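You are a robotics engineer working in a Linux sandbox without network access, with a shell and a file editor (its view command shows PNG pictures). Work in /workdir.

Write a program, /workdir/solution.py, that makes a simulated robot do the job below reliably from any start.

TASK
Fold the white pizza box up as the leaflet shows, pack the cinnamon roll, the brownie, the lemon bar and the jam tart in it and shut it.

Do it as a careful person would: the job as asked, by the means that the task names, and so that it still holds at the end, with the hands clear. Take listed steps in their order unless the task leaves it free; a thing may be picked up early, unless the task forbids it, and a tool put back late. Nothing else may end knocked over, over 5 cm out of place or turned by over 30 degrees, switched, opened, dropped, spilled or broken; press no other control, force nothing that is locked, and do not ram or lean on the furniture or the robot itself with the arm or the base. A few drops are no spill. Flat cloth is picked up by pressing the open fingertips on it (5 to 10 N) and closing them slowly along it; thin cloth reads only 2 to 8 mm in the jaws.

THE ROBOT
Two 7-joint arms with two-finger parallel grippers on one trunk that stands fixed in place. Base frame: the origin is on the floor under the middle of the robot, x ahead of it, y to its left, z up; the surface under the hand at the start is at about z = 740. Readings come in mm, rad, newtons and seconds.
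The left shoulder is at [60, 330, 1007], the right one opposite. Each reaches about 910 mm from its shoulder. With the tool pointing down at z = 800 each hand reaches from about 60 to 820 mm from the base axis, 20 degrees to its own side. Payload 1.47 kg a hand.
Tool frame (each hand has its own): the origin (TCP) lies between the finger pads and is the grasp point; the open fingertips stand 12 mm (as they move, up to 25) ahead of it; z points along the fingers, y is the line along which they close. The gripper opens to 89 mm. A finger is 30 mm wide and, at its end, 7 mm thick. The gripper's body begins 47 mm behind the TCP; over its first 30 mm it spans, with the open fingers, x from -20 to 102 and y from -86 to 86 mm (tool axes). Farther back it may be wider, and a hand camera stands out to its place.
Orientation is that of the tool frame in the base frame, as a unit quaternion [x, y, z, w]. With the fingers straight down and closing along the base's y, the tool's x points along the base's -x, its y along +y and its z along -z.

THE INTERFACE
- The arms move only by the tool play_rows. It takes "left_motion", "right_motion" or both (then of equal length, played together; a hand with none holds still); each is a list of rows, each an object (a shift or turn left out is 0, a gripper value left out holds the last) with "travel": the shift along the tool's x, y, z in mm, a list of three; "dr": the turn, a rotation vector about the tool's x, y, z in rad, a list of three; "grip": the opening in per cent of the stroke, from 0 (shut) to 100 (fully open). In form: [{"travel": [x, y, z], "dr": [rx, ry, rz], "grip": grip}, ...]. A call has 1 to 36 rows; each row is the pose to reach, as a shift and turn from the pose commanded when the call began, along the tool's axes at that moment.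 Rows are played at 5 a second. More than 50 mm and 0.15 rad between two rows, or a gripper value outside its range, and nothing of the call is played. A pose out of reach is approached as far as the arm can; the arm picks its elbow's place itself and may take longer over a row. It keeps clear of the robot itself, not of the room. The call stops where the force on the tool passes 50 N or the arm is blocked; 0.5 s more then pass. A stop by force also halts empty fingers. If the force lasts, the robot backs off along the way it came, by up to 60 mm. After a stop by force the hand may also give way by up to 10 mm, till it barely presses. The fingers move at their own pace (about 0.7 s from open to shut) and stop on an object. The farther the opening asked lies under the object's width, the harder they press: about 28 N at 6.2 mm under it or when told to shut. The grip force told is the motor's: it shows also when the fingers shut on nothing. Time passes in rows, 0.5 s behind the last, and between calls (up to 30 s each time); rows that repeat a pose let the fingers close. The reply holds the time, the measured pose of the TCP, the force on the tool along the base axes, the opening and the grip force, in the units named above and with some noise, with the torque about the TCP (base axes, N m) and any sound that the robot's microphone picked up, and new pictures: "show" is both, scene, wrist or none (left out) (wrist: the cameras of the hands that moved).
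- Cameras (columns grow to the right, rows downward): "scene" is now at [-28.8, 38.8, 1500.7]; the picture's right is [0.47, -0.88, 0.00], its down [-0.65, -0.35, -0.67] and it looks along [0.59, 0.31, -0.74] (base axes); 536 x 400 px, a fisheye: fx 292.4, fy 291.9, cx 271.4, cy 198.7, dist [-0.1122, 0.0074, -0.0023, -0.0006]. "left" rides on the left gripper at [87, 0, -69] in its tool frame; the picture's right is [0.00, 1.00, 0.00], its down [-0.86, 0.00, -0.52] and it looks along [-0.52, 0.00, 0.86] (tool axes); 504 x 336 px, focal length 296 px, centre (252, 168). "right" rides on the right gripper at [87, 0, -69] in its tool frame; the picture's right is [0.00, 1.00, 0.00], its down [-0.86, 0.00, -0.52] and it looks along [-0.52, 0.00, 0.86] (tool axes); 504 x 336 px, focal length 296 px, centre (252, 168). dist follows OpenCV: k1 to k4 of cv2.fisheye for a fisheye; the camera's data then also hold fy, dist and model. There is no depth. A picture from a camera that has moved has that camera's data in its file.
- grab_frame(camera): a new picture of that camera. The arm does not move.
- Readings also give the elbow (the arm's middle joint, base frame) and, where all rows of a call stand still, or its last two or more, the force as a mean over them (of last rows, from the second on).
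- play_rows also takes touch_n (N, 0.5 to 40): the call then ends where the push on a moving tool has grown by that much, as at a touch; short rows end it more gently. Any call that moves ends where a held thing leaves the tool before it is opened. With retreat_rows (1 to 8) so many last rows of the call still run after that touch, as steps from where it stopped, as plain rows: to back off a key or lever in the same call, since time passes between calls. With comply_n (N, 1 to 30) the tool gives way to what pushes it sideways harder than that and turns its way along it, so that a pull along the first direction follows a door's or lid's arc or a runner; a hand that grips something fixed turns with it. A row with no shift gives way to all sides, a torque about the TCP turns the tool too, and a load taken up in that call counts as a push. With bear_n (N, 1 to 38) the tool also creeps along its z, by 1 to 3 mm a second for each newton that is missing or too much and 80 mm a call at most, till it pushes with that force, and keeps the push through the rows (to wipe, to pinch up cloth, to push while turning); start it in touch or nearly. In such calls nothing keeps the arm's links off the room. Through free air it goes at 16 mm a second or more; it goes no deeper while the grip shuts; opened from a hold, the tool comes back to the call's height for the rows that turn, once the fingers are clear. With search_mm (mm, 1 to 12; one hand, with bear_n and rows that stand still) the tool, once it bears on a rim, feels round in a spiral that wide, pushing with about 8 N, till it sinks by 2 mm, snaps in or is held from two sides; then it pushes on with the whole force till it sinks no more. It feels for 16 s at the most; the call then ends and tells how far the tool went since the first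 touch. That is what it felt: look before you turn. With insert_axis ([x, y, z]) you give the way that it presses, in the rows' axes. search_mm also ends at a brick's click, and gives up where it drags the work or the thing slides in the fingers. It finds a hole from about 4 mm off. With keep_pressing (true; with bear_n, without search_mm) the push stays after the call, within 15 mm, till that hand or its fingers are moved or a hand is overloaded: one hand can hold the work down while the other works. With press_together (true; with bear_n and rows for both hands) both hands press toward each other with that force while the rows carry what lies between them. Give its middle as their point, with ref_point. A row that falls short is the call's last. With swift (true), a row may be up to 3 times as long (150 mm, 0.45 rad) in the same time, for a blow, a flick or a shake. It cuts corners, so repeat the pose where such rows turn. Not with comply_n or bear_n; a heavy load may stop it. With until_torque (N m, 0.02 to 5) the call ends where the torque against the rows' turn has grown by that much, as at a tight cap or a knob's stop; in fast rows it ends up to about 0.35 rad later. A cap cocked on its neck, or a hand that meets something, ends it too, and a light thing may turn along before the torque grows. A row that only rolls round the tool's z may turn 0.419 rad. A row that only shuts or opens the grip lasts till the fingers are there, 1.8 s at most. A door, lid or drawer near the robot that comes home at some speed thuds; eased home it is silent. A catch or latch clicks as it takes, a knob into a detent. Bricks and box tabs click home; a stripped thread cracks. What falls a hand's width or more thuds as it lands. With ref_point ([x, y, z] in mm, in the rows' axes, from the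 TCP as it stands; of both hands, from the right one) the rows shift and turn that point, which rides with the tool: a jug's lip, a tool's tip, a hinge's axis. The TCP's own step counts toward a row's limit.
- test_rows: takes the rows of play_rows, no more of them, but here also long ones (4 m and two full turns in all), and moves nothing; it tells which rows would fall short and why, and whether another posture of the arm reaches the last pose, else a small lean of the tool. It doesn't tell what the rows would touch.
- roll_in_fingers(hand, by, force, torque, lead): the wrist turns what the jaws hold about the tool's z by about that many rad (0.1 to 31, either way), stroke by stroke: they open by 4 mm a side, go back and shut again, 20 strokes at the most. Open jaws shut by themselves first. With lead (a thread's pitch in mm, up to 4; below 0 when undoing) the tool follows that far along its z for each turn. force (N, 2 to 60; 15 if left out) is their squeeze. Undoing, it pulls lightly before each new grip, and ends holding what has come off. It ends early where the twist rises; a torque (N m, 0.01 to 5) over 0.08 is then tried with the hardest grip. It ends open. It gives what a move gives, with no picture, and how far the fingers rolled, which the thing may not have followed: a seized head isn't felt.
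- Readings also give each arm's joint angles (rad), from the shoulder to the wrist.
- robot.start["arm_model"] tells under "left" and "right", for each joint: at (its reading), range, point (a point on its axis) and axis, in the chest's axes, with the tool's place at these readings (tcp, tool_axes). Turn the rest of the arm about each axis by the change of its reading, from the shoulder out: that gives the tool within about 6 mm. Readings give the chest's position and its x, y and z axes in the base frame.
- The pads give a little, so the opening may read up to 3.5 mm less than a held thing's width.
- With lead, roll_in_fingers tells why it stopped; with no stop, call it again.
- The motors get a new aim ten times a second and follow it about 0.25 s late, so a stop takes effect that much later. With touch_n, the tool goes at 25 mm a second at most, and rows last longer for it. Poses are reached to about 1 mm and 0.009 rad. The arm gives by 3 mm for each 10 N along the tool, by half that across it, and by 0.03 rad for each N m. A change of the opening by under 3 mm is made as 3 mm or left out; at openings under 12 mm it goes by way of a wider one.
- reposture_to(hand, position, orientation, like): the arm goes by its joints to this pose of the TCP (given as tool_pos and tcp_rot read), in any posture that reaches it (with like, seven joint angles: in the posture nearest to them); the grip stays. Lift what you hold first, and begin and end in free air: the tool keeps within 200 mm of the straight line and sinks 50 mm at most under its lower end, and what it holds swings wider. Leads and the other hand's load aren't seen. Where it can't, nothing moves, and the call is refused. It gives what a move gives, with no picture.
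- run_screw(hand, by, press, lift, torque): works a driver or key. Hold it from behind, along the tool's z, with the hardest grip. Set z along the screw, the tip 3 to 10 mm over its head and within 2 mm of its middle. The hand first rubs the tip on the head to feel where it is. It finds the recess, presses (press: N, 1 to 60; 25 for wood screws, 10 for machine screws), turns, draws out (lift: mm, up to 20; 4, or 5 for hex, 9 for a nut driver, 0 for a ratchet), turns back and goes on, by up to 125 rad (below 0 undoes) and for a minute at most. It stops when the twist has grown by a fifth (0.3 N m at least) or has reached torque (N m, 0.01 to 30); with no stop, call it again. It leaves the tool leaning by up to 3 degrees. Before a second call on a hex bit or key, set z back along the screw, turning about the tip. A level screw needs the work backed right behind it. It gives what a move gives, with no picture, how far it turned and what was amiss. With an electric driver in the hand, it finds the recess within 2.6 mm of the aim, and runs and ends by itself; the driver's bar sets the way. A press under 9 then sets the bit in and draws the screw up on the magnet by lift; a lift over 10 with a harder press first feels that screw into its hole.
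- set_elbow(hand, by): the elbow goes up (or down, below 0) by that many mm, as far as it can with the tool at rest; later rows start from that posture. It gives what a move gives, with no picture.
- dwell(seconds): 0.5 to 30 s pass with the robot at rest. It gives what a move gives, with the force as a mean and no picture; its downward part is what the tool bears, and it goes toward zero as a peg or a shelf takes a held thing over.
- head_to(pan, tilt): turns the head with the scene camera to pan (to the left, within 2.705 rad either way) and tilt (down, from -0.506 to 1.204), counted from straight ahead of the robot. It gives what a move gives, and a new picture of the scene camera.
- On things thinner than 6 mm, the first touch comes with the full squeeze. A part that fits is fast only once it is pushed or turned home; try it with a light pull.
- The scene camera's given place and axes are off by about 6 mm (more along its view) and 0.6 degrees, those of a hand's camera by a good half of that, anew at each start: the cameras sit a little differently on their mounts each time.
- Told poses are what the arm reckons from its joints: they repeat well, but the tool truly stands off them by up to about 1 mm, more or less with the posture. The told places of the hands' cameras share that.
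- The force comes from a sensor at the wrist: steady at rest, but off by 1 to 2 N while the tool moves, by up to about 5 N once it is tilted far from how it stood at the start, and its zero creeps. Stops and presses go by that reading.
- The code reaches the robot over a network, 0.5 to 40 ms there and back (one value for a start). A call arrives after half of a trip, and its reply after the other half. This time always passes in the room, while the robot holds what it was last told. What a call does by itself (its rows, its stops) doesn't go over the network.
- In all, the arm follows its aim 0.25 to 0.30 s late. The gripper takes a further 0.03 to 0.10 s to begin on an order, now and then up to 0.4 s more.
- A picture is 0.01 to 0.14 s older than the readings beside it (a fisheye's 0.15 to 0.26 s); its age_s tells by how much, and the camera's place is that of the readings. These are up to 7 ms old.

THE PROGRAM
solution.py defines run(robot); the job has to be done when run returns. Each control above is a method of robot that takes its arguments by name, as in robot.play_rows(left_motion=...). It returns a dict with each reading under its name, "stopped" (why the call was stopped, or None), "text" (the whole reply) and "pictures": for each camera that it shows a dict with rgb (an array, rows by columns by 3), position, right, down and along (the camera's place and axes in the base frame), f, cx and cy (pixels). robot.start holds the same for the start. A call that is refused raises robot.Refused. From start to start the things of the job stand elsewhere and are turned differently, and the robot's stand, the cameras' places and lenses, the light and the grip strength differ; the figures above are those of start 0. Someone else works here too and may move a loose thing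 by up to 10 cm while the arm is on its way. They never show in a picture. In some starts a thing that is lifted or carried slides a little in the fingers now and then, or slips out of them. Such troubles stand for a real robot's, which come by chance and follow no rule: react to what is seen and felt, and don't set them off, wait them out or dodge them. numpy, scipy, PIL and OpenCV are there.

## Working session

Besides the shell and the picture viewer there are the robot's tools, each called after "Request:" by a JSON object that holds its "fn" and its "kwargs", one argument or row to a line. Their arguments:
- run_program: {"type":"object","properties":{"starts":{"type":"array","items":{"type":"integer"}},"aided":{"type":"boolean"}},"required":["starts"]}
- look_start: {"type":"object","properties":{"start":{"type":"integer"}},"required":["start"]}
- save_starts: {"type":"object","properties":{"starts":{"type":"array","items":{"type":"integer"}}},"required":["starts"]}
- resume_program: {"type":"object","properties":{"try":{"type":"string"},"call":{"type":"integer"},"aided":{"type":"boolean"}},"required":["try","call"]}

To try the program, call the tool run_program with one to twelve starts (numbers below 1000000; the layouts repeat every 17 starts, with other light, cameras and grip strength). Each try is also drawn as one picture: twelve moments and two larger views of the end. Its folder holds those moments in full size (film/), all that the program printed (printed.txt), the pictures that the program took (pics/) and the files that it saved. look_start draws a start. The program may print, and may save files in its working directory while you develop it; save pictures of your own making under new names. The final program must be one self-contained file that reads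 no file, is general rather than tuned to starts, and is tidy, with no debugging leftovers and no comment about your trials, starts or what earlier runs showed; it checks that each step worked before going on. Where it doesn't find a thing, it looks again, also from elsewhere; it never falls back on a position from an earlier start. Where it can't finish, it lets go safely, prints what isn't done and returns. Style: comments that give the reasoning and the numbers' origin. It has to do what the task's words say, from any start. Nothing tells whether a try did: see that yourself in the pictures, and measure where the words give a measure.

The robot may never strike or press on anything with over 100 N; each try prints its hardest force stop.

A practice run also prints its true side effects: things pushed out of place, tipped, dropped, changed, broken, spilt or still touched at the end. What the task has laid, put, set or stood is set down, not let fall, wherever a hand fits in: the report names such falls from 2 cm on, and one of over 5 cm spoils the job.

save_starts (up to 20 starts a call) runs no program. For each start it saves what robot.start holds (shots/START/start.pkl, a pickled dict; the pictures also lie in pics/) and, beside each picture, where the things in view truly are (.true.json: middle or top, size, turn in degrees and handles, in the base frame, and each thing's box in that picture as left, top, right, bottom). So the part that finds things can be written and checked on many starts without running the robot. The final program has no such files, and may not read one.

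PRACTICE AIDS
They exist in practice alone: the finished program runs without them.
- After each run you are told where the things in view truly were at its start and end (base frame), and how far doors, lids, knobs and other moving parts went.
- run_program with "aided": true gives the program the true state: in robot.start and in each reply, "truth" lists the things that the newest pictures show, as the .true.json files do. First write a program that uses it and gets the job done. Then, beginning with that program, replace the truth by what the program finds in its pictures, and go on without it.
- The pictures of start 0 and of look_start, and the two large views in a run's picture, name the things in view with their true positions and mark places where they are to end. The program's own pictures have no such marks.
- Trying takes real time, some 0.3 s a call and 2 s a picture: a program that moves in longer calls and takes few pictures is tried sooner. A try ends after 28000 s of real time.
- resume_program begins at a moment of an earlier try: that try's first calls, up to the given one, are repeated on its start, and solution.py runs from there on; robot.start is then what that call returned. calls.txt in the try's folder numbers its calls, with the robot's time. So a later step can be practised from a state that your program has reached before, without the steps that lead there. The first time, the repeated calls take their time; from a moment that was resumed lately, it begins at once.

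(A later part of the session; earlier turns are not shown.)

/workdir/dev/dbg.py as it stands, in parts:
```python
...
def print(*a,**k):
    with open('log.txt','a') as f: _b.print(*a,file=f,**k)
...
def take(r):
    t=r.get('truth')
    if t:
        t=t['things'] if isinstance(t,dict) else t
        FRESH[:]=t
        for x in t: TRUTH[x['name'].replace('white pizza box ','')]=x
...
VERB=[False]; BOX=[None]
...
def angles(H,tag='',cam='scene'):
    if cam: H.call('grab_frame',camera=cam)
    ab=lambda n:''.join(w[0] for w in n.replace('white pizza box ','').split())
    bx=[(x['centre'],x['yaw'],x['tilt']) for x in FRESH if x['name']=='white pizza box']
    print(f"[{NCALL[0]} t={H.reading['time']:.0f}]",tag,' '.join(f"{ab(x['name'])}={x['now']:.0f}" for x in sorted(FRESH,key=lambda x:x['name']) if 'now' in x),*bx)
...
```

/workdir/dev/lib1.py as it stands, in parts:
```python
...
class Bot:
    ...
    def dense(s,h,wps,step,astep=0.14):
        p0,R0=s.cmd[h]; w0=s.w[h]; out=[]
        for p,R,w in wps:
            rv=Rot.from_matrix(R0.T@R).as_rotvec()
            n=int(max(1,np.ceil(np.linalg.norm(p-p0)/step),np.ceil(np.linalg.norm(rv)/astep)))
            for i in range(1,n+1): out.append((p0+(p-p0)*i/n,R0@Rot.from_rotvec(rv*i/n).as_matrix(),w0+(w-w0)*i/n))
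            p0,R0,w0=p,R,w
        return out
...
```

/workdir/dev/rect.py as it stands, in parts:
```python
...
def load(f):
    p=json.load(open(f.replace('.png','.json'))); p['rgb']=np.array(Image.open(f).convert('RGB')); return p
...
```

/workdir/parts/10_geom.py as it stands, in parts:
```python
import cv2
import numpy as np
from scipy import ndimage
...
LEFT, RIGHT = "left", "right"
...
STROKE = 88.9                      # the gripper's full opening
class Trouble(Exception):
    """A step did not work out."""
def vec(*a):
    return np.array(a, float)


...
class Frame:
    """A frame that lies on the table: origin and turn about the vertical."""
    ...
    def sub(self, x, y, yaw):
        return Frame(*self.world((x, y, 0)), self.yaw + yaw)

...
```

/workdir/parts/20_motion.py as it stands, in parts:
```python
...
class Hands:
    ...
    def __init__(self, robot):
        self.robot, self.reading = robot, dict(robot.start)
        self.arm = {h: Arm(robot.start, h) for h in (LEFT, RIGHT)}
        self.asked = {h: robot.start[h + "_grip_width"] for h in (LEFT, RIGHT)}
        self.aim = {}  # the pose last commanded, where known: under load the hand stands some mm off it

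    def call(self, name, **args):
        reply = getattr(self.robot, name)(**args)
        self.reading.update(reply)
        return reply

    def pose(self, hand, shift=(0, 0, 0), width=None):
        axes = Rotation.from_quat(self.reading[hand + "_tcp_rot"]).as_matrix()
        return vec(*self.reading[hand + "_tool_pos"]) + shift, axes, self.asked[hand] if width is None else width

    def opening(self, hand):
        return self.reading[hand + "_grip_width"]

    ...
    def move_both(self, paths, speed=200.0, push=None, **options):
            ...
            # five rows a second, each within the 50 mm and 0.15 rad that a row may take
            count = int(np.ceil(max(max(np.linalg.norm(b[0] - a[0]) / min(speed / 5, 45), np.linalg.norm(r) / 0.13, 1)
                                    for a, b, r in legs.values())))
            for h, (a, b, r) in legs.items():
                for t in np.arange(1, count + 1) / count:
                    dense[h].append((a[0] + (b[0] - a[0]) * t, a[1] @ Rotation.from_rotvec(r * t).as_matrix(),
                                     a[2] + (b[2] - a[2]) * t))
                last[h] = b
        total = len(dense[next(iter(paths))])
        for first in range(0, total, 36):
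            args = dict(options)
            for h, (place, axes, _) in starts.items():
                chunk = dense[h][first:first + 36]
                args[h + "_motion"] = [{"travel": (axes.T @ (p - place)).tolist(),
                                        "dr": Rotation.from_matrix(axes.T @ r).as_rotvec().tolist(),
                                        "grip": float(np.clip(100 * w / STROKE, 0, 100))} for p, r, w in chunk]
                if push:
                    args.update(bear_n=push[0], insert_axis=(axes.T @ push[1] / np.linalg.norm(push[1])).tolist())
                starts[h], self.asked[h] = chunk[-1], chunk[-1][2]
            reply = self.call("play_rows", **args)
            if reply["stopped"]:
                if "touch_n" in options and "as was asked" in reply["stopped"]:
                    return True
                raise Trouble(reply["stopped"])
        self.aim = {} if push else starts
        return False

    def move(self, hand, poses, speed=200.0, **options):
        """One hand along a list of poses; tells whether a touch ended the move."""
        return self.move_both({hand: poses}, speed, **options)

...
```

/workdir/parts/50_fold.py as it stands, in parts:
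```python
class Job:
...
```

```bash
cd /workdir; cat parts/50_fold.py; cat dev/dbg.py; cat dev/build.sh; sed -n '/^def run/,$p' runs/022_start2/solution.py
```

```text
class Job:
    def __init__(self, robot):
        self.hands = Hands(robot)
        self.box = None
        self.braced = {}

    def hold(self, hand, at, spin, lean, brace=(0, 0), newtons=25):
        H = self.hands
        pose = lambda z: self.box.pose((*at, z), spin, 0, lean)
        H.move(hand, [pose(75), pose(5 + 0.15 * np.hypot(*lean))])
        inward = (H.arm[hand].points[0] - H.tip(hand)) * (1, 1, 0)
        shift = self.braced[hand] = 0.22 * newtons * (inward / np.linalg.norm(inward) + self.box.axes @ vec(*brace, 0))
        H.move(hand, [H.pose(hand, shift * min(k / 5, 1)) for k in range(9)], push=(newtons, -UP), keep_pressing=True)

    def let_go(self, hand):
        H = self.hands
        back = -self.braced.pop(hand)
        H.move(hand, [H.pose(hand, back * 0.5 + 5 * UP), H.pose(hand, back + 12 * UP), H.pose(hand, back + 100 * UP)])

    def lift_edge(self, hand, crease, length, spin, push=12.0, top=33):
        """crease: frame on the crease, x pointing out along the flap"""
        H = self.hands
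        out = crease.axes[:, 0]
        side = 18 * np.sign(-sind(spin))
        pad = lambda x, z, lean, y=0, roll=0, w=36: crease.pose((x, y, z), spin, w, (lean, roll), side * w / 36)
        H.move(hand, [pad(length + 8, 25, 6), pad(length + 7, 2, 6)], 150)
        H.move(hand, [pad(length + 7, 1, 6)] * 3 + [pad(length + 2, 1, 6)], 15, push=(2, -UP))
        reach = (H.tip(hand) - H.arm[hand].points[0]) * (1, 1, 0)
        H.bear(hand, push, -out - UP * (0.1 + 0.2 * out @ reach / np.linalg.norm(reach)), 0.8)
        x, _, z = crease.local(H.tip(hand, side))
        H.move(hand, [pad(x + length * (cosd(a) - 1), z + length * sind(a), 6) for a in np.linspace(3, top, 7)], 0.55 * length,
               push=(push, -out * cosd(top / 2) - UP * sind(top / 2)))
        H.move(hand, [H.pose(hand, out * 25)], 80)
        angles(H,'set')
        return pad

    def fold_flap(self, hand, crease, length, spin, over, seconds=6):
        H = self.hands
        pad = self.lift_edge(hand, crease, length, spin)
        r = length * 0.76
        at = lambda a, r, lean=20, roll=0, w=36: pad(r * cosd(a) + 1.3 * sind(a), 1.3 + r * sind(a) - 1.3 * cosd(a), lean, 0, roll, w)
        way = [pad(length + 6, 3, 20), pad(length - 3, 3, 20), at(15, length - 6), at(30, length - 8), at(45, r + 2), at(65, r)]
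        way += [at(a, r, 20 - 5 * t, 14 * t, 36 - 12 * t) for t, a in zip(np.linspace(0.2, 1, 5), np.linspace(85, over, 5))]
        H.move(hand, way, 50)
        H.wait(seconds)
        angles(H,'held')
        H.move(hand, [at(120, r, 20, 10, 24), at(85, r, 20, 10, 30), pad(15, length + 12, 15, 0, 10), pad(30, length + 50, 6, 20, 5)], 100)

    def fold_ear(self, hand, su, sv, seconds=1.5):
        H = self.hands
        at = lambda a, b, z=22: self.box.pose((su * (87 - a), sv * (83.3 + b), z), 180, 0, (0, sv * 12))
        H.move(hand, [at(-55, 52, 80), at(-55, 52)])
        H.move(hand, [at(-12, 50), at(9, 42), at(22, 26), at(34, 10), at(39, -8), at(36, -20)], 70)
        H.wait(seconds)
        H.move(hand, [at(45, -5), at(45, 5, 85)], 150)

    def front_wall(self, hand):
        H = self.hands
        crease = self.box.sub(0, -86.6, -90)
        pad = self.lift_edge(hand, crease, 97.4, -90, 7, 42)
        at = lambda a, r: pad(r * cosd(a), r * sind(a), 12)
        H.move(hand, [pad(104, 3, 12), pad(95, 3, 12), at(12, 92), at(25, 88), at(45, 84), at(70, 80), at(90, 78), at(100, 76)], 80)
        angles(H,'up')
        H.move(hand, [at(70, 80), at(45, 90), pad(135, 60, 8)], 150)
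        angles(H,'sprung')

    def roll_over(self, hand):
        H = self.hands
        crease = self.box.sub(0, -86.6, -90)
        inner = lambda s, z, w=0, lean=0: crease.pose((-s, 0, z), -90, w, (lean, 0), -w / 2)
        H.move(hand, [inner(-105, 46, 0, 8)])
        H.move(hand, [inner(-56, 62, 0, 8), inner(-13, 86, 0, 8), inner(10, 88, 0, 8)], 80)
        angles(H,'a','right')
        H.move(hand, [inner(24, 83, 0, 8), inner(34, 74, 0, 8)], 40)
        angles(H,'b','right')
        H.move(hand, [inner(31, 66, 0, 5), inner(33, 55)], 40)
        angles(H,'c','right')
        H.move(hand, [inner(32, 54, 4), inner(32, 53, 40)], 15)
        angles(H,'open','right')
        H.move(hand, [inner(34, 42, 40), inner(32, 30, 35)], 30)
        angles(H,'120','right')
        H.move(hand, [inner(22, 20, 25)], 30)
        angles(H,'150','right')
        H.move(hand, [inner(12, 16, 14, 0), inner(7.5, 14, 8, 0), inner(7.5, 14, 8, 0)], 30)
        angles(H,'180','right')
        H.move(hand, [inner(16, 14, 26, 0)])
        H.move(hand, [inner(16, 80, 26, 0)], 100)

# ======== development only ========
import builtins as _b, time as _t
np.set_printoptions(precision=1, suppress=True, linewidth=170)
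def print(*a,**k):
    with open('log.txt','a') as f: _b.print(*a,file=f,**k)
TRUTH={}; FRESH=[]; NCALL=[0]; MINGAP=[999]
def balls(arm,q,w=0):
    p,R,P,A=arm.forward(np.array(q)); out=[]
    def cap(a,b,r):
        n=int(np.linalg.norm(b-a)/20)+2
        for t in np.linspace(0,1,n): out.append(np.r_[a+(b-a)*t,r])
    A=A/np.linalg.norm(A,axis=1)[:,None]
    f=P[4]+A[4]*((P[3]-P[4])@A[4]); d=(P[4]-f)/np.linalg.norm(P[4]-f)
    cap(P[1],P[2],65); cap(P[3]-A[3]*55,P[3]+A[3]*55,60); cap(P[3],f+d*80,60); cap(f+d*80,P[4],50)
    cap(P[5]-A[5]*35,P[5]+A[5]*35,48); z=R[:,2]
    cap(P[6]-z*105,P[6],45)
    T=lambda *a:p+R@np.array(a,float)
    for y in (-22,0,22): cap(T(0,y,-135),T(0,y,-75),35)
    cap(T(-40,0,-110),T(-40,0,-90),22); cap(T(35,0,-120),T(87,0,-82),10); cap(T(87,0,-82),T(87,0,-82),22)
    tl=finger_reach(w)
    for sy in (-1,1):
        cap(T(0,sy*(w/2+4),tl-12),T(0,sy*(w/2+8),tl-45),15); cap(T(0,sy*(w/2+8),tl-45),T(0,sy*(w*.4+40),tl-70),14)
    return np.array(out)
def gap(a,b):
    d=np.linalg.norm(a[:,None,:3]-b[None,:,:3],axis=2)-a[:,None,3]-b[None,:,3]
    i,j=np.unravel_index(d.argmin(),d.shape); return d[i,j],a[i,:3],b[j,:3]
def take(r):
    t=r.get('truth')
    if t:
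        t=t['things'] if isinstance(t,dict) else t
        FRESH[:]=t
        for x in t: TRUTH[x['name'].replace('white pizza box ','')]=x
_call=Hands.call
VERB=[False]; BOX=[None]
def _dbgcall(self,name,**args):
    import sys
    r=_call(self,name,**args); take(r)
    if name not in ('grab_frame','test_rows'): NCALL[0]+=1
    f=sys._getframe(1)
    while f.f_code.co_name in ('move_both','move','bear','wait','swing'): f=f.f_back
    tag=f'{NCALL[0]} {f.f_code.co_name}:{f.f_lineno}'
    for l in r.get('text','').split('\n'):
        if any(x in l for x in ('short','sound','heard','click','thud','clear of','slid','left the')): print('   !!',tag,l[:200])
    if name!='grab_frame':
        rd=self.reading
        g=gap(*[balls(self.arm[h],rd[h+'_joint angles'],rd[h+'_grip_width']) for h in (LEFT,RIGHT)])
        s=''
        for h in (LEFT,RIGHT):
            if h+'_motion' in args or args.get('hand')==h or np.linalg.norm(self.force(h))>2:
                B=BOX[0] or Frame(0,0,0,0)
                s+=f" {h[0]} tip {B.local(self.tip(h))} F {B.axes.T@self.force(h)} w {self.opening(h)}"+(f" q {np.array(rd[h+'_joint angles'])}" if name=='reposture_to' else '')
        line=f"{tag} t={rd['time']:.0f} gap {g[0]:.0f}{s} {'STOP' if r.get('stopped') else ''}"
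        with open('calls.log','a') as fh: fh.write(line+'\n')
        if VERB[0] or g[0]<15: print('    ',line)
    return r
Hands.call=_dbgcall
def angles(H,tag='',cam='scene'):
    if cam: H.call('grab_frame',camera=cam)
    ab=lambda n:''.join(w[0] for w in n.replace('white pizza box ','').split())
    bx=[(x['centre'],x['yaw'],x['tilt']) for x in FRESH if x['name']=='white pizza box']
    print(f"[{NCALL[0]} t={H.reading['time']:.0f}]",tag,' '.join(f"{ab(x['name'])}={x['now']:.0f}" for x in sorted(FRESH,key=lambda x:x['name']) if 'now' in x),*bx)
PIV={'front wall':(0,-86.6),'back wall':(0,86.6),'left side':(-81.4,0),'right side':(81.4,0)}
def true_frame():
    T={x['name'].replace('white pizza box ',''):x for x in FRESH}
    P=[(PIV[n],T[n]['pivot'][:2]) for n in PIV if n in T]
    if 'white pizza box' in T: P.append(((0,0),T['white pizza box']['centre'][:2]))
    if len(P)<2: return None
    a=np.array([complex(*p[0]) for p in P]); b=np.array([complex(*p[1]) for p in P])
    th=np.angle(((b-b.mean())*np.conj(a-a.mean())).sum()); c=b.mean()-a.mean()*np.exp(1j*th)
    return Frame(c.real,c.imag,740,np.degrees(th))
#!/bin/bash
# build.sh [dbg] < extra
cd /workdir; cat parts/*.py > solution.py
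if [ "$1" = dbg ]; then cat dev/dbg.py - >> solution.py; fi
python3 -m py_compile solution.py
def run(robot):
    take(robot.start); J=Job(robot); H=J.hands
    def loc(cam='scene'):
        angles(H,cam=cam); J.box=BOX[0]=true_frame() or J.box; return J.box
    B=J.box=BOX[0]=Frame(433,136,740,2)
    cr=B.sub(-81.4,0,180).sub(0,10,0)
    H.swing(RIGHT,cr.pose((55,60,120),-90,36,(6,0)))
    H.swing(LEFT,B.pose((40,15,90),190,0,(20,20))); J.hold(LEFT,(40,15),190,(20,20),(-1,0))
    B=loc(); cr=B.sub(-81.4,0,180).sub(0,10,0)
    J.fold_flap(RIGHT,cr,47.5,-90,151,7); 
    J.let_go(LEFT); B=loc()
    cr=B.sub(81.4,0,0).sub(0,10,0)
    H.swing(LEFT,cr.pose((55,60,120),270,36,(6,0)))
    H.swing(RIGHT,B.pose((-25,-15,100),-180,0,(-8,-28)),-.7); J.hold(RIGHT,(-25,-15),-180,(-8,-28),(1,0))
    B=loc(); cr=B.sub(81.4,0,0).sub(0,10,0)
    J.fold_flap(LEFT,cr,47.5,270,151,7); 
    J.let_go(RIGHT); B=loc()
    H.swing(LEFT,B.pose((119,135,100),180,0,(0,12)))
    H.swing(RIGHT,B.pose((0,-50,100),180,0,(0,-15)))
    J.hold(RIGHT,(0,-50),180,(0,-15))
    for su in (1,-1): J.fold_ear(LEFT,su,1)
    J.let_go(RIGHT)
    H.move_both({RIGHT:[B.pose((-119,-135,100),180,0,(0,-12))],LEFT:[B.pose((0,55,100),180,0,(0,15))]})
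    B=loc()
    J.hold(LEFT,(0,55),180,(0,15),(0,-1))
    for su in (-1,1): J.fold_ear(RIGHT,su,-1)
    H.move(RIGHT,[B.pose((0,-180,90),180,36,(0,-6))])
    B=loc()
    J.front_wall(RIGHT)
    VERB[0]=True
    J.roll_over(RIGHT)
    J.let_go(LEFT); loc()
```

```bash
cd /workdir; cat runs/022_start2/log.txt; cat runs/022_start2/calls.txt | tail -30; ls runs/022_start2 runs/022_start2/pics; cat dev/l.sh dev/last.sh dev/mont.py dev/rect.py
```

```text
[4 t=27]  bw=0 fw=0 iw=-0 lbe=0 lfe=0 llw=0 ls=0 l=-0 rbe=0 rlw=0 rs=0 wt=0 ([433.0, 136.0, 741.0], 2.0, 0)
[9 t=35] set bw=0 fw=0 iw=-0 lbe=0 lfe=-0 llw=0 ls=7 l=-0 rbe=0 rlw=0 rs=0 wt=0 ([436.0, 136.0, 741.0], 3.0, 0)
[11 t=47] held bw=0 fw=0 iw=-0 lbe=-24 lfe=-24 llw=0 ls=145 l=-0 rbe=0 rlw=0 rs=0 wt=0 ([436.0, 136.0, 741.0], 3.0, 0)
[13 t=52]  bw=-0 fw=0 iw=-0 lbe=-10 lfe=-10 llw=0 ls=85 l=0 lf=0 rbe=0 rlw=0 rs=0 wt=0 ([435.0, 136.0, 742.0], 3.0, 0)
[17 t=63]  bw=0 fw=0 iw=-0 lbe=-10 lfe=-10 llw=0 ls=85 l=-0 lf=0 rbe=0 rlw=0 rs=0 wt=0 ([436.0, 137.0, 741.0], 3.0, 0)
[22 t=70] set bw=0 fw=0 iw=-0 lbe=-10 lfe=-10 llw=0 ls=85 l=-0 lf=0 rbe=0 rlw=0 rs=12 wt=0 ([436.0, 137.0, 741.0], 3.0, 0)
[24 t=82] held bw=0 fw=0 iw=-0 lbe=-10 lfe=-10 llw=0 ls=85 l=-0 lf=0 rbe=-14 rlw=0 rs=141 wt=0 ([436.0, 137.0, 741.0], 3.0, 0)
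[26 t=86]  bw=-0 fw=0 iw=-0 lbe=-10 lfe=-10 llw=0 ls=85 l=0 lf=0 rbe=-0 rlw=0 rs=83 wt=0 ([436.0, 137.0, 742.0], 3.0, 0)
[40 t=116]  bw=-0 fw=0 iw=-0 lfe=-10 llw=0 ls=80 l=0 lf=0 rfe=-0 rlw=0 rs=77 wt=0 ([436.0, 137.0, 742.0], 3.0, 0)
[51 t=141]  bw=0 fw=0 iw=-0 lfe=82 llw=0 ls=80 l=-0 lf=0 rlw=0 rs=77 wt=0 ([437.0, 135.0, 741.0], 3.0, 0)
[56 t=150] set bw=0 fw=5 iw=-1 lfe=82 llw=0 ls=80 l=-0 lf=0 rlw=0 rs=77 wt=-2 ([437.0, 135.0, 741.0], 3.0, 0)
[57 t=154] up bw=0 fw=92 iw=7 lfe=103 llw=0 ls=80 l=-0 lf=0 rlw=0 rs=77 wt=12 ([438.0, 135.0, 741.0], 3.0, 0)
[58 t=156] sprung bw=0 fw=38 iw=1 lfe=82 llw=0 ls=80 l=-0 lf=0 rlw=0 rs=77 wt=3 ([438.0, 135.0, 741.0], 3.0, 0)
     59 roll_over:269 t=157 gap 170 l tip [ 0.7 54.1  2.9] F [-0.5  3.9 23.2] w 0.0 r tip [  -0.5 -191.1   46. ] F [-0.1  0.  -0.1] w 0.0 
     60 roll_over:270 t=160 gap 69 l tip [ 0.7 53.9  2.8] F [-1.2  4.5 25.8] w 0.0 r tip [  0.7 -77.9  87.5] F [ 0.2 -2.5 -0.2] w 0.0 
[60 t=160] a bw=0 fw=92 iw=9 lbe=81 llw=0 ls=79 l=-0 lf=0 rbe=80 rfe=98 rlw=0 rs=77 wt=13 ([438.0, 134.0, 741.0], 3.0, 0)
     61 roll_over:272 t=161 gap 44 l tip [ 0.7 53.9  2.8] F [-1.2  4.4 25.7] w 0.0 r tip [  1.1 -53.9  75. ] F [-0.1 -3.8  1.4] w 0.0 
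[61 t=161] b bw=0 fw=94 iw=13 lbe=81 llw=0 ls=79 l=-0 lf=0 rbe=80 rfe=110 rlw=0 rs=77 wt=38 ([438.0, 134.0, 741.0], 3.0, 0)
     62 roll_over:274 t=162 gap 26 l tip [ 0.7 53.9  2.8] F [-1.3  4.3 25.8] w 0.0 r tip [  1.2 -50.6  60.1] F [-0.4  1.1  5.7] w 0.0 
[62 t=162] c bw=0 fw=92 iw=14 lbe=81 llw=0 ls=82 l=-0 lf=0 rfe=109 rlw=0 rs=82 wt=62 ([438.0, 134.0, 741.0], 3.0, 0)
     63 roll_over:276 t=165 gap 29 l tip [ 0.7 53.8  2.8] F [-1.   4.2 25.4] w 0.0 r tip [  1.1 -71.   57.7] F [-0.7  0.2  6.4] w 40.4 
[63 t=165] open bw=0 fw=92 iw=14 lbe=81 llw=0 ls=83 l=-0 lf=0 rfe=109 rlw=0 rs=83 wt=66 ([438.0, 134.0, 741.0], 3.0, 0)
     64 roll_over:278 t=166 gap 27 l tip [ 0.8 53.8  2.8] F [-0.6  4.4 24.9] w 0.0 r tip [  1.3 -69.1  40. ] F [-4.6 -4.8 15.4] w 34.0 
[64 t=166] 120 bw=0 fw=91 iw=24 lbe=81 llw=0 ls=92 l=-0 lf=0 rlw=0 rs=92 wt=87 ([438.0, 134.0, 741.0], 3.0, 0)
     65 roll_over:280 t=167 gap 33 l tip [ 0.8 53.8  2.8] F [-1.2  4.5 25.8] w 0.0 r tip [  2.1 -74.   25.6] F [-0.  -0.7  6.9] w 25.6 
[65 t=167] 150 bw=0 fw=91 iw=46 lbe=81 llw=0 ls=91 l=-0 lf=0 rfe=92 rlw=0 rs=91 wt=98 ([438.0, 134.0, 741.0], 3.0, 0)
     66 roll_over:282 t=169 gap 39 l tip [ 0.8 53.8  2.8] F [-0.7  4.3 25. ] w 0.0 r tip [  2.2 -77.9  24.6] F [-2.  -0.5 15. ] w 19.2 
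[66 t=169] 180 bw=0 fw=89 iw=61 lbe=81 llw=0 ls=90 l=-0 lf=0 rfe=90 rlw=0 rs=91 wt=97 ([438.0, 134.0, 741.0], 3.0, 0)
     67 roll_over:284 t=170 gap 36 l tip [ 0.8 53.7  2.8] F [-1.   4.1 25.3] w 0.0 r tip [  1.2 -79.6  18.8] F [1.2 2.6 4.4] w 26.4 
     68 roll_over:285 t=172 gap 52 l tip [ 0.6 53.4  2.7] F [-1.1  3.5 25.7] w 0.0 r tip [  0.3 -83.6  80.7] F [ 0.3 -0.   0.2] w 25.6 
     69 let_go:216 t=173 gap 45 l tip [ 0.5 56.6 91.5] F [ 0.1  0.4 -0.3] w 0.0 
[69 t=173]  bw=-0 fw=52 iw=31 lbe=81 llw=0 ls=86 l=0 rfe=82 rlw=0 rs=83 wt=54 ([437.0, 135.0, 742.0], 3.0, 0)
68 141.2 s grab_frame
69 142.6 s play_rows
70 144.1 s play_rows
71 145.5 s play_rows
72 148.8 s play_rows
73 149.8 s play_rows
74 149.8 s grab_frame
75 153.8 s play_rows
76 153.8 s grab_frame
77 155.8 s play_rows
78 155.8 s grab_frame
79 157.1 s play_rows
80 159.7 s play_rows
81 159.7 s grab_frame
82 161.1 s play_rows
83 161.1 s grab_frame
84 162.5 s play_rows
85 162.5 s grab_frame
86 164.9 s play_rows
87 164.9 s grab_frame
88 166.4 s play_rows
89 166.4 s grab_frame
90 167.4 s play_rows
91 167.4 s grab_frame
92 168.6 s play_rows
93 168.6 s grab_frame
94 170.4 s play_rows
95 171.8 s play_rows
96 173.4 s play_rows
97 173.4 s grab_frame
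runs/022_start2:
calls.log
calls.txt
film
film.png
log.txt
pics
printed.txt
solution.py

runs/022_start2/pics:
017_scene.json
017_scene.png
024_scene.json
024_scene.png
028_scene.json
028_scene.png
031_scene.json
031_scene.png
037_scene.json
037_scene.png
044_scene.json
044_scene.png
048_scene.json
048_scene.png
051_scene.json
051_scene.png
070_scene.json
070_scene.png
084_scene.json
084_scene.png
091_scene.json
091_scene.png
093_scene.json
093_scene.png
095_scene.json
095_scene.png
098_right.json
098_right.png
100_right.json
100_right.png
102_right.json
102_right.png
105_right.json
105_right.png
107_right.json
107_right.png
109_right.json
109_right.png
111_right.json
111_right.png
115_scene.json
115_scene.png
#!/bin/bash
/workdir/dev/last.sh 190 | sed 's/ bw=-\?0 / /; s/ llw=-\?0 / /; s/ rlw=-\?0 / /; s/ lf=-\?0 / /; s/ l=-\?0 / /;'"$1"; date
#!/bin/bash
d=$(ls -d /workdir/runs/* | sort | tail -1); echo $d; cut -c1-${1:-200} $d/log.txt; tail -5 $d/printed.txt | cut -c1-200
import sys
from PIL import Image
out=sys.argv[1]; cols=int(sys.argv[2]); sc=float(sys.argv[3]); fl=sys.argv[4:]
flip=False
if fl[0]=='flip': flip=True; fl=fl[1:]
ims=[Image.open(f).convert('RGB') for f in fl]
if flip: ims=[i.rotate(180) for i in ims]
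ims=[i.resize((int(i.width*sc),int(i.height*sc)),Image.LANCZOS) for i in ims]
w=max(i.width for i in ims);h=max(i.height for i in ims)
W=Image.new('RGB',(w*cols,h*((len(ims)+cols-1)//cols)))
for k,i in enumerate(ims): W.paste(i,(w*(k%cols),h*(k//cols)))
W.save(out)
import numpy as np, json, cv2
from PIL import Image
def load(f):
    p=json.load(open(f.replace('.png','.json'))); p['rgb']=np.array(Image.open(f).convert('RGB')); return p
def proj(p,X):
    d=X-np.array(p['position']); x=d@np.array(p['right']); y=d@np.array(p['down']); z=d@np.array(p['along'])
    if 'dist' in p:
        r=np.hypot(x,y); th=np.arctan2(r,z); k=p['dist']; td=th*(1+k[0]*th**2+k[1]*th**4+k[2]*th**6+k[3]*th**8)
        s=td/np.maximum(r,1e-9); return p['cx']+p['f']*x*s, p['cy']+p['fy']*y*s
    return p['cx']+p['f']*x/z, p['cy']+p['f']*y/z
if __name__=='__main__':
    a=np.radians(-22.5); c=np.array([463,300.])
    S=3
    v,u=np.meshgrid(np.arange(-200,350,1/S),np.arange(-145,145,1/S))
    X=np.stack([c[0]+np.cos(a)*u-np.sin(a)*v,c[1]+np.sin(a)*u+np.cos(a)*v,u*0+743],-1)
    out=np.zeros(u.shape+(3,),np.uint8)
    for n,m in [('011',v<999),('015',(v>150)&(u<45)),('014',(v>-20)&(v<=150)&(u<45)),('012',(v<=-20)&(u<45))]:
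        p=load(f'runs/003_start0/pics/{n}_left.png'); x,y=proj(p,X)
        im=cv2.remap(p['rgb'],(x-.5).astype('f4'),(y-.5).astype('f4'),cv2.INTER_CUBIC); ok=m&(x>0)&(x<504)&(y>0)&(y<336)
        out[ok]=im[ok]
    for t in range(-200,350,20):
        cv2.line(out,((t+200)*S,0),((t+200)*S,out.shape[0]),(0,120,255),1); cv2.putText(out,str(t),((t+200)*S+2,12),0,.4,(255,255,0))
    for t in range(-140,145,20):
        cv2.line(out,(0,(t+145)*S),(out.shape[1],(t+145)*S),(0,120,255),1); cv2.putText(out,str(t),(2,(t+145)*S-2),0,.4,(255,255,0))
    Image.fromarray(out).save('dev/a.png')
```

View /workdir/start0/pics/000_scene.png

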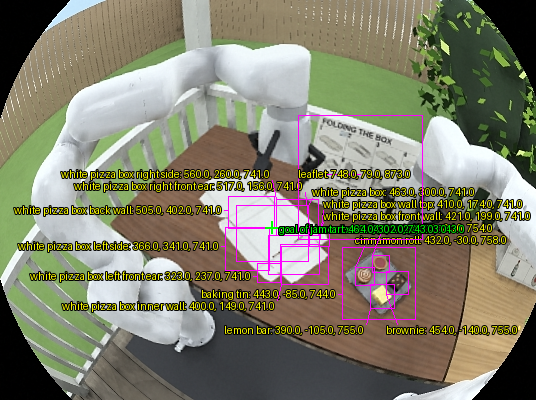

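```bash
cd /workdir; P=runs/022_start2/pics; python3 dev/mont.py dev/a.png 2 1.4 $P/105_right.png $P/107_right.png $P/109_right.png $P/111_right.png; python3 - <<'E'
import json
t=json.load(open('/workdir/shots/2/pics/'+sorted(__import__('os').listdir('/workdir/shots/2/pics'))[-1]))
print(json.dumps(t)[:5000])
E
ls shots/2/pics
```

```text
{"time_s": 0.0, "things": [{"name": "white pizza box", "centre": [435.0, 121.0, 741.0], "size": [163.0, 173.0, 3.0], "yaw": 8.0, "tilt": 0, "foot_top_z": [740.0, 743.0], "box": [257, 151, 321, 203]}, {"name": "cinnamon roll", "centre": [687.0, -223.0, 758.0], "size": [51.0, 51.0, 28.0], "yaw": -152.0, "tilt": 0, "foot_top_z": [744.0, 771.0], "box": [393, 137, 407, 152]}, {"name": "white pizza box inside", "top": [434.0, 122.0, 743.0], "size": [136.0, 136.0], "yaw": 8.0}, {"name": "brownie", "centre": [582.0, -182.0, 755.0], "size": [46.0, 46.0, 23.0], "yaw": -147.0, "tilt": 0, "foot_top_z": [744.0, 767.0], "box": [379, 154, 397, 171]}, {"name": "lemon bar", "centre": [646.0, -148.0, 755.0], "size": [42.0, 52.0, 22.0], "yaw": -156.0, "tilt": 0, "foot_top_z": [744.0, 766.0], "box": [372, 139, 389, 153]}, {"name": "jam tart", "centre": [623.0, -257.0, 754.0], "size": [52.0, 52.0, 20.0], "yaw": -152.0, "tilt": 0, "foot_top_z": [744.0, 764.0], "box": [401, 153, 415, 168]}, {"name": "white pizza box front wall", "centre": [450.0, 12.0, 741.0], "moves": "turns", "axis": [-0.99, -0.14, 0.0], "pivot": [446.0, 35.0, 741.0], "now": -0.0, "shut_open": [90.0, 0.0], "box": [315, 159, 334, 206]}, {"name": "white pizza box right side", "centre": [539.0, 135.0, 741.0], "moves": "turns", "axis": [0.14, -0.99, 0.0], "pivot": [515.0, 132.0, 741.0], "now": 0.0, "shut_open": [90.0, 0.0], "box": [268, 140, 320, 159]}, {"name": "white pizza box wall top", "centre":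 [453.0, -15.0, 741.0], "moves": "turns", "axis": [-0.99, -0.14, 0.0], "pivot": [453.0, -12.0, 741.0], "now": -0.0, "shut_open": [90.0, 0.0], "box": [331, 162, 337, 204]}, {"name": "white pizza box right front ear", "centre": [554.0, 24.0, 741.0], "handles": [[553.0, 1.0, 741.0]], "moves": "turns", "axis": [-0.99, -0.14, 0.0], "pivot": [551.0, 53.0, 741.0], "now": -0.0, "shut_open": [90.0, 0.0], "box": [319, 147, 338, 160]}, {"name": "white pizza box left side", "centre": [330.0, 106.0, 741.0], "moves": "turns", "axis": [-0.14, 0.99, 0.0], "pivot": [354.0, 110.0, 741.0], "now": 0.0, "shut_open": [90.0, 0.0], "box": [254, 194, 313, 218]}, {"name": "white pizza box inner wall", "centre": [457.0, -41.0, 741.0], "handles": [[459.0, -56.0, 741.0]], "moves": "turns", "axis": [-0.99, -0.14, 0.0], "pivot": [454.0, -18.0, 741.0], "now": 0.0, "shut_open": [90.0, 0.0], "box": [333, 162, 351, 206]}, {"name": "white pizza box left front ear", "centre": [346.0, -5.0, 741.0], "handles": [[359.0, -26.0, 741.0]], "moves": "turns", "axis": [-0.99, -0.14, 0.0], "pivot": [341.0, 24.0, 741.0], "now": -0.0, "shut_open": [90.0, 0.0], "box": [312, 203, 335, 219]}, {"name": "white pizza box back wall", "centre": [420.0, 230.0, 741.0], "moves": "turns", "axis": [0.99, 0.14, 0.0], "pivot": [423.0, 207.0, 741.0], "now": -0.0, "shut_open": [90.0, 0.0], "box": [241, 148, 267, 194]}, {"name": "white pizza box right back ear", "centre": [524.0, 244.0, 741.0], "handles": [[517.0, 263.0, 741.0]], "moves": "turns", "axis": [0.99, 0.14, 0.0], "pivot": [528.0, 218.0, 741.0], "now": 0.0, "shut_open": [90.0, 0.0], "box": [251, 138, 270, 150]}, {"name": "white pizza box left back ear", "centre": [316.0, 215.0, 741.0], "handles": [[322.0, 236.0, 741.0]], "moves": "turns", "axis": [0.99, 0.14, 0.0], "pivot": [318.0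, 189.0, 741.0], "now": 0.0, "shut_open": [90.0, 0.0], "box": [238, 191, 258, 207]}]}
000_left.json
000_left.png
000_left.true.json
000_right.json
000_right.png
000_right.true.json
000_scene.json
000_scene.png
000_scene.true.json
```

View /workdir/dev/a.png

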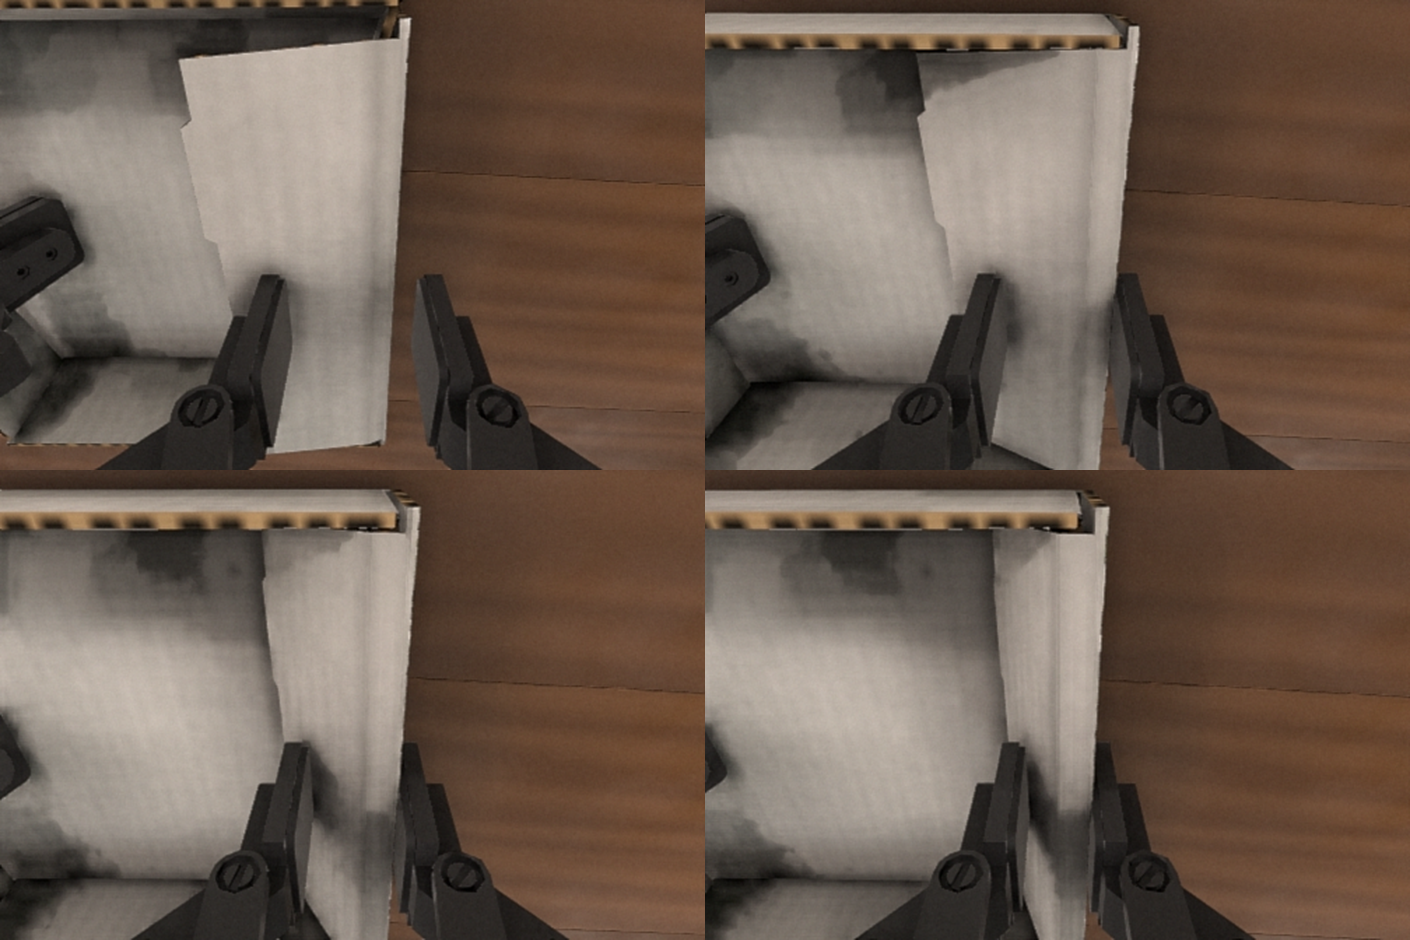

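```bash
cd /workdir; python3 - <<'E'
import re
s=open('dev/dbg.py').read()
s=s.replace("w {self.opening(h)}\"","w {self.opening(h)} g {rd[h+'_finger_force']:.0f}\"")
open('dev/dbg.py','w').write(s)
E
dev/build.sh dbg <<'E'
def run(robot):
    take(robot.start); J=Job(robot); H=J.hands; VERB[0]=True
    B=J.box=BOX[0]=Frame(437,135,740,3); H.asked[LEFT]=0; H.asked[RIGHT]=40; J.braced[LEFT]=vec(-4,-3,0)
    crease = B.sub(0, -86.6, -90); hand=RIGHT
    inner = lambda s, z, w=0, lean=0: crease.pose((-s, 0, z), -90, w, (lean, 0), -w / 2)
    H.aim={RIGHT:inner(32,53,40)}
    H.move(hand, [inner(36, 42, 42), inner(38, 28, 44), inner(36, 18, 41)], 30)
    angles(H,'120','right')
    H.move(hand, [inner(28, 11, 32), inner(22, 9, 25)], 30)
    angles(H,'150','right')
    H.move(hand, [inner(12, 9, 14), inner(4, 9, 0)]+[inner(4, 9, 0)]*5, 30)
    angles(H,'180','right')
    try: H.move(hand, [inner(16, 10, 26, 0)])
    except Trouble as e: print(e)
    angles(H,'open','right')
    H.move(hand, [inner(16, 80, 26, 0)], 100)
    angles(H,'out','right')
    angles(H,'out')
E
```

```text
(no output)
```

Request:
{"fn": "resume_program", "kwargs": {
  "try": "runs/022_start2",
  "call": 86,
  "aided": true
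}}

```text
start 2: the program crashed; ended at 169 s after 3 calls; force stops 0; side effects: bakebox is still touched; bakebox front is still touched; bakebox inner is still touched; picture: runs/023_start2/film.png
truly, at the start (base frame, mm): white pizza box middle [435.0, 121.0, 741.0], turned 8.0 degrees; cinnamon roll middle [687.0, -223.0, 758.0], turned -152.0 degrees; white pizza box inside top [434.0, 122.0, 743.0], turned 8.0 degrees; brownie middle [582.0, -182.0, 755.0], turned -147.0 degrees; lemon bar middle [646.0, -148.0, 755.0], turned -156.0 degrees; jam tart middle [623.0, -257.0, 754.0], turned -152.0 degrees; white pizza box front wall middle [450.0, 12.0, 741.0], turned to -0.0 degrees (shut 90.0, open 0.0); white pizza box right side middle [539.0, 135.0, 741.0], turned to 0.0 degrees (shut 90.0, open 0.0); white pizza box wall top middle [453.0, -15.0, 741.0], turned to -0.0 degrees (shut 90.0, open 0.0); white pizza box right front ear middle [554.0, 24.0, 741.0], turned to -0.0 degrees (shut 90.0, open 0.0); white pizza box left side middle [330.0, 106.0, 741.0], turned to 0.0 degrees (shut 90.0, open 0.0); white pizza box inner wall middle [457.0, -41.0, 741.0], turned to 0.0 degrees (shut 90.0, open 0.0); white pizza box left front ear middle [346.0, -5.0, 741.0], turned to -0.0 degrees (shut 90.0, open 0.0); white pizza box back wall middle [420.0, 230.0, 741.0], turned to -0.0 degrees (shut 90.0, open 0.0); white pizza box right back ear middle [524.0, 244.0, 741.0], turned to 0.0 degrees (shut 90.0, open 0.0); white pizza box left back ear middle [316.0, 215.0, 741.0], turned to 0.0 degrees (shut 90.0, open 0.0)
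truly, at the end (base frame, mm): white pizza box middle [438.0, 134.0, 741.0], turned 3.0 degrees; white pizza box inside top [438.0, 136.0, 743.0], turned 3.0 degrees; white pizza box inner wall middle [442.0, 64.0, 766.0], turned to 60.2 degrees (shut 90.0, open 0.0); white pizza box wall top middle [443.0, 51.0, 788.0], turned to 96.8 degrees (shut 90.0, open 0.0); white pizza box front wall middle [443.0, 48.0, 765.0], turned to 89.8 degrees (shut 90.0, open 0.0); white pizza box right front ear middle [494.0, 54.0, 765.0], turned to 89.6 degrees (shut 90.0, open 0.0); white pizza box back wall middle [431.0, 244.0, 741.0], turned to 0.0 degrees (shut 90.0, open 0.0); white pizza box left side middle [357.0, 130.0, 765.0], turned to 90.5 degrees (shut 90.0, open 0.0); white pizza box right side middle [519.0, 139.0, 765.0], turned to 90.7 degrees (shut 90.0, open 0.0); white pizza box lid middle [425.0, 349.0, 741.0], turned to -0.0 degrees (shut 90.0, open 0.0); white pizza box left lid wing middle [330.0, 347.0, 742.0], turned to 0.0 degrees (shut 90.0, open 0.0); white pizza box right lid wing middle [520.0, 358.0, 742.0], turned to 0.0 degrees (shut 90.0, open 0.0); white pizza box lid flap middle [420.0, 450.0, 742.0], turned to 0.0 degrees (shut 90.0, open 0.0); leaflet middle [720.0, 259.0, 873.0], turned -77.0 degrees; baking tin middle [634.0, -203.0, 744.0], turned -152.0 degrees
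truly, parts that move: white pizza box front wall turns from 90 (shut) to 0 (open) degrees: -0 at the start, -0 to 94.4 on the way, 89.8 at the end; white pizza box right side turns from 90 (shut) to 0 (open) degrees: 0 at the start, 0 to 141 on the way, 90.7 at the end; white pizza box wall top turns from 90 (shut) to 0 (open) degrees: -0 at the start, -1.5 to 98.4 on the way, 96.8 at the end; white pizza box right front ear turns from 90 (shut) to 0 (open) degrees: -0 at the start, -0 to 90.2 on the way, 89.6 at the end; white pizza box left side turns from 90 (shut) to 0 (open) degrees: 0 at the start, 0 to 144.8 on the way, 90.5 at the end; white pizza box inner wall turns from 90 (shut) to 0 (open) degrees: 0 at the start, -1.1 to 60.2 on the way, 60.2 at the end; white pizza box left front ear turns from 90 (shut) to 0 (open) degrees: -0 at the start, -24.2 to 148.8 on the way, 89.6 at the end; white pizza box back wall turns from 90 (shut) to 0 (open) degrees: -0 at the start, -0 to -0 on the way, 0 at the end
Traceback (most recent call last):
  File "solution.py", line 365, in run
    H.move(hand, [inner(28, 11, 32), inner(22, 9, 25)], 30)
    ~~~~~~^^^^^^^^^^^^^^^^^^^^^^^^^^^^^^^^^^^^^^^^^^^^^^^^^
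  File "solution.py", line 180, in move
    return self.move_both({hand: poses}, speed, **options)
           ~~~~~~~~~~~~~~^^^^^^^^^^^^^^^^^^^^^^^^^^^^^^^^^
  File "solution.py", line 174, in move_both
    raise Trouble(reply["stopped"])
<run_path>.Trouble: stopped in row 3 (right hand): the held thing left the tool; the commanded pose is now the measured one
```

```bash
cd /workdir; dev/l.sh
```

```text
/workdir/runs/023_start2
     1 run:363 t=167 gap 21 l tip [ 0.5 53.5  2.8] F [-0.9  4.2 25.2] w 0.0 g 20 r tip [  1.8 -68.7  23.8] F [-0.5 -0.5  6.8] w 40.8 g 2 
[1 t=167] 120 fw=90 iw=37 lbe=81 lfe=92 ls=90 rfe=90 rs=91 wt=98 ([438.0, 134.0, 741.0], 3.0, 0)
   !! 2 run:365 stopped in row 3 (right hand): the held thing left the tool; the commanded pose is now the measured one
     2 run:365 t=169 gap 32 l tip [ 0.5 53.5  2.8] F [-0.8  4.  24.9] w 0.0 g 20 r tip [  1.9 -75.1  12.5] F [-0.3 -3.6  0.1] w 24.8 g 20 STOP
    return self.move_both({hand: poses}, speed, **options)
           ~~~~~~~~~~~~~~^^^^^^^^^^^^^^^^^^^^^^^^^^^^^^^^^
  File "solution.py", line 174, in move_both
    raise Trouble(reply["stopped"])
<run_path>.Trouble: stopped in row 3 (right hand): the held thing left the tool; the commanded pose is now the measured one
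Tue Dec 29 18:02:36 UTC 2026
```

```bash
cd /workdir; python3 - <<'E'
s=open('parts/20_motion.py').read()
old=s[s.index("        total = len(dense[next(iter(paths))])"):s.index("        self.aim = {} if push else starts")]
new='''        first, total = 0, len(dense[next(iter(paths))])
        while first < total:
            args = dict(options)
            for h, (place, axes, _) in starts.items():
                chunk = dense[h][first:first + 36]
                args[h + "_motion"] = [{"travel": (axes.T @ (p - place)).tolist(),
                                        "dr": Rotation.from_matrix(axes.T @ r).as_rotvec().tolist(),
                                        "grip": float(np.clip(100 * w / STROKE, 0, 100))} for p, r, w in chunk]
                if push:
                    args.update(bear_n=push[0], insert_axis=(axes.T @ push[1] / np.linalg.norm(push[1])).tolist())
                starts[h], self.asked[h] = chunk[-1], chunk[-1][2]
            stopped = self.call("play_rows", **args)["stopped"]
            if not stopped:
                first += 36
            elif "touch_n" in options and "as was asked" in stopped:
                return True
            elif "left the tool" in stopped and not self.carrying:
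                # card that gives way between the fingers reads like a lost load: go on from that row
                row = re.search(r"row (\\d+)", stopped)
                first = min(first + max(int(row.group(1)) - 1, 1) if row else total, total - 1)
                starts = {h: self.pose(h) for h in paths}
            else:
                raise Trouble(stopped)
'''
s=s.replace(old,new).replace("        self.aim = {}  # the pose last","        self.carrying = False\n        self.aim = {}  # the pose last")
open('parts/20_motion.py','w').write(s)
s=open('parts/10_geom.py').read()
s=s.replace("import cv2\n","import re\n\nimport cv2\n",1)
open('parts/10_geom.py','w').write(s)
E
dev/build.sh dbg <<'E'
def run(robot):
    take(robot.start); J=Job(robot); H=J.hands; VERB[0]=True
    B=J.box=BOX[0]=Frame(437,135,740,3); H.asked[LEFT]=0; H.asked[RIGHT]=40; J.braced[LEFT]=vec(-4,-3,0)
    crease = B.sub(0, -86.6, -90); hand=RIGHT
    inner = lambda s, z, w=0, lean=0: crease.pose((-s, 0, z), -90, w, (lean, 0), -w / 2)
    H.aim={RIGHT:inner(32,53,40)}
    H.move(hand, [inner(36, 42, 42), inner(38, 28, 44), inner(36, 18, 41)], 30)
    angles(H,'120','right')
    H.move(hand, [inner(28, 11, 32), inner(22, 9, 25)], 30)
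    angles(H,'150','right')
    H.move(hand, [inner(12, 9, 14), inner(4, 9, 0)]+[inner(4, 9, 0)]*5, 30)
    angles(H,'180','right')
    H.move(hand, [inner(16, 10, 26, 0)])
    angles(H,'open','right')
    H.move(hand, [inner(16, 80, 26, 0)], 100)
    angles(H,'out','right')
    angles(H,'out')
E
```

```text
(no output)
```

Request:
{"fn": "resume_program", "kwargs": {
  "try": "runs/022_start2",
  "call": 86,
  "aided": true
}}

```text
start 2: the program ran to its end; ended at 175 s after 12 calls; force stops 0; side effects: bakebox is still touched; picture: runs/024_start2/film.png
truly, at the start (base frame, mm): white pizza box middle [435.0, 121.0, 741.0], turned 8.0 degrees; cinnamon roll middle [687.0, -223.0, 758.0], turned -152.0 degrees; white pizza box inside top [434.0, 122.0, 743.0], turned 8.0 degrees; brownie middle [582.0, -182.0, 755.0], turned -147.0 degrees; lemon bar middle [646.0, -148.0, 755.0], turned -156.0 degrees; jam tart middle [623.0, -257.0, 754.0], turned -152.0 degrees; white pizza box front wall middle [450.0, 12.0, 741.0], turned to -0.0 degrees (shut 90.0, open 0.0); white pizza box right side middle [539.0, 135.0, 741.0], turned to 0.0 degrees (shut 90.0, open 0.0); white pizza box wall top middle [453.0, -15.0, 741.0], turned to -0.0 degrees (shut 90.0, open 0.0); white pizza box right front ear middle [554.0, 24.0, 741.0], turned to -0.0 degrees (shut 90.0, open 0.0); white pizza box left side middle [330.0, 106.0, 741.0], turned to 0.0 degrees (shut 90.0, open 0.0); white pizza box inner wall middle [457.0, -41.0, 741.0], turned to 0.0 degrees (shut 90.0, open 0.0); white pizza box left front ear middle [346.0, -5.0, 741.0], turned to -0.0 degrees (shut 90.0, open 0.0); white pizza box back wall middle [420.0, 230.0,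 741.0], turned to -0.0 degrees (shut 90.0, open 0.0); white pizza box right back ear middle [524.0, 244.0, 741.0], turned to 0.0 degrees (shut 90.0, open 0.0); white pizza box left back ear middle [316.0, 215.0, 741.0], turned to 0.0 degrees (shut 90.0, open 0.0)
truly, at the end (base frame, mm): white pizza box middle [438.0, 133.0, 741.0], turned 3.0 degrees; white pizza box inside top [437.0, 135.0, 743.0], turned 3.0 degrees; brownie middle [582.0, -182.0, 755.0], turned -147.0 degrees; lemon bar middle [646.0, -148.0, 755.0], turned -156.0 degrees; jam tart middle [623.0, -257.0, 754.0], turned -152.0 degrees; white pizza box inner wall middle [443.0, 39.0, 798.0], turned to 38.7 degrees (shut 90.0, open 0.0); white pizza box back wall middle [432.0, 244.0, 742.0], turned to 0.0 degrees (shut 90.0, open 0.0); white pizza box left back ear middle [376.0, 217.0, 767.0], turned to 81.3 degrees (shut 90.0, open 0.0); white pizza box right back ear middle [491.0, 225.0, 768.0], turned to 79.6 degrees (shut 90.0, open 0.0); white pizza box wall top middle [444.0, 19.0, 782.0], turned to 54.7 degrees (shut 90.0, open 0.0); white pizza box front wall middle [443.0, 32.0, 760.0], turned to 51.6 degrees (shut 90.0, open 0.0); white pizza box left front ear middle [388.0, 44.0, 767.0], turned to 83.9 degrees (shut 90.0, open 0.0); white pizza box right front ear middle [498.0, 49.0, 768.0], turned to 82.0 degrees (shut 90.0, open 0.0); white pizza box left side middle [354.0, 129.0, 765.0], turned to 85.6 degrees (shut 90.0, open 0.0); white pizza box right side middle [522.0, 138.0, 765.0], turned to 83.1 degrees (shut 90.0, open 0.0); white pizza box lid middle [426.0, 348.0, 742.0], turned to -0.0 degrees (shut 90.0, open 0.0)
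truly, parts that move: white pizza box front wall turns from 90 (shut) to 0 (open) degrees: -0 at the start, -0 to 92 on the way, 51.6 at the end; white pizza box right side turns from 90 (shut) to 0 (open) degrees: 0 at the start, 0 to 91.5 on the way, 83.1 at the end; white pizza box wall top turns from 90 (shut) to 0 (open) degrees: -0 at the start, -0 to 98.3 on the way, 54.7 at the end; white pizza box right front ear turns from 90 (shut) to 0 (open) degrees: -0 at the start, -0 to 109.1 on the way, 82 at the end; white pizza box left side turns from 90 (shut) to 0 (open) degrees: 0 at the start, 0 to 90.8 on the way, 85.6 at the end; white pizza box inner wall turns from 90 (shut) to 0 (open) degrees: 0 at the start, 0 to 76 on the way, 38.7 at the end; white pizza box left front ear turns from 90 (shut) to 0 (open) degrees: -0 at the start, -0 to 109.1 on the way, 83.9 at the end; white pizza box back wall turns from 90 (shut) to 0 (open) degrees: -0 at the start, -0 to -0 on the way, 0 at the end
```

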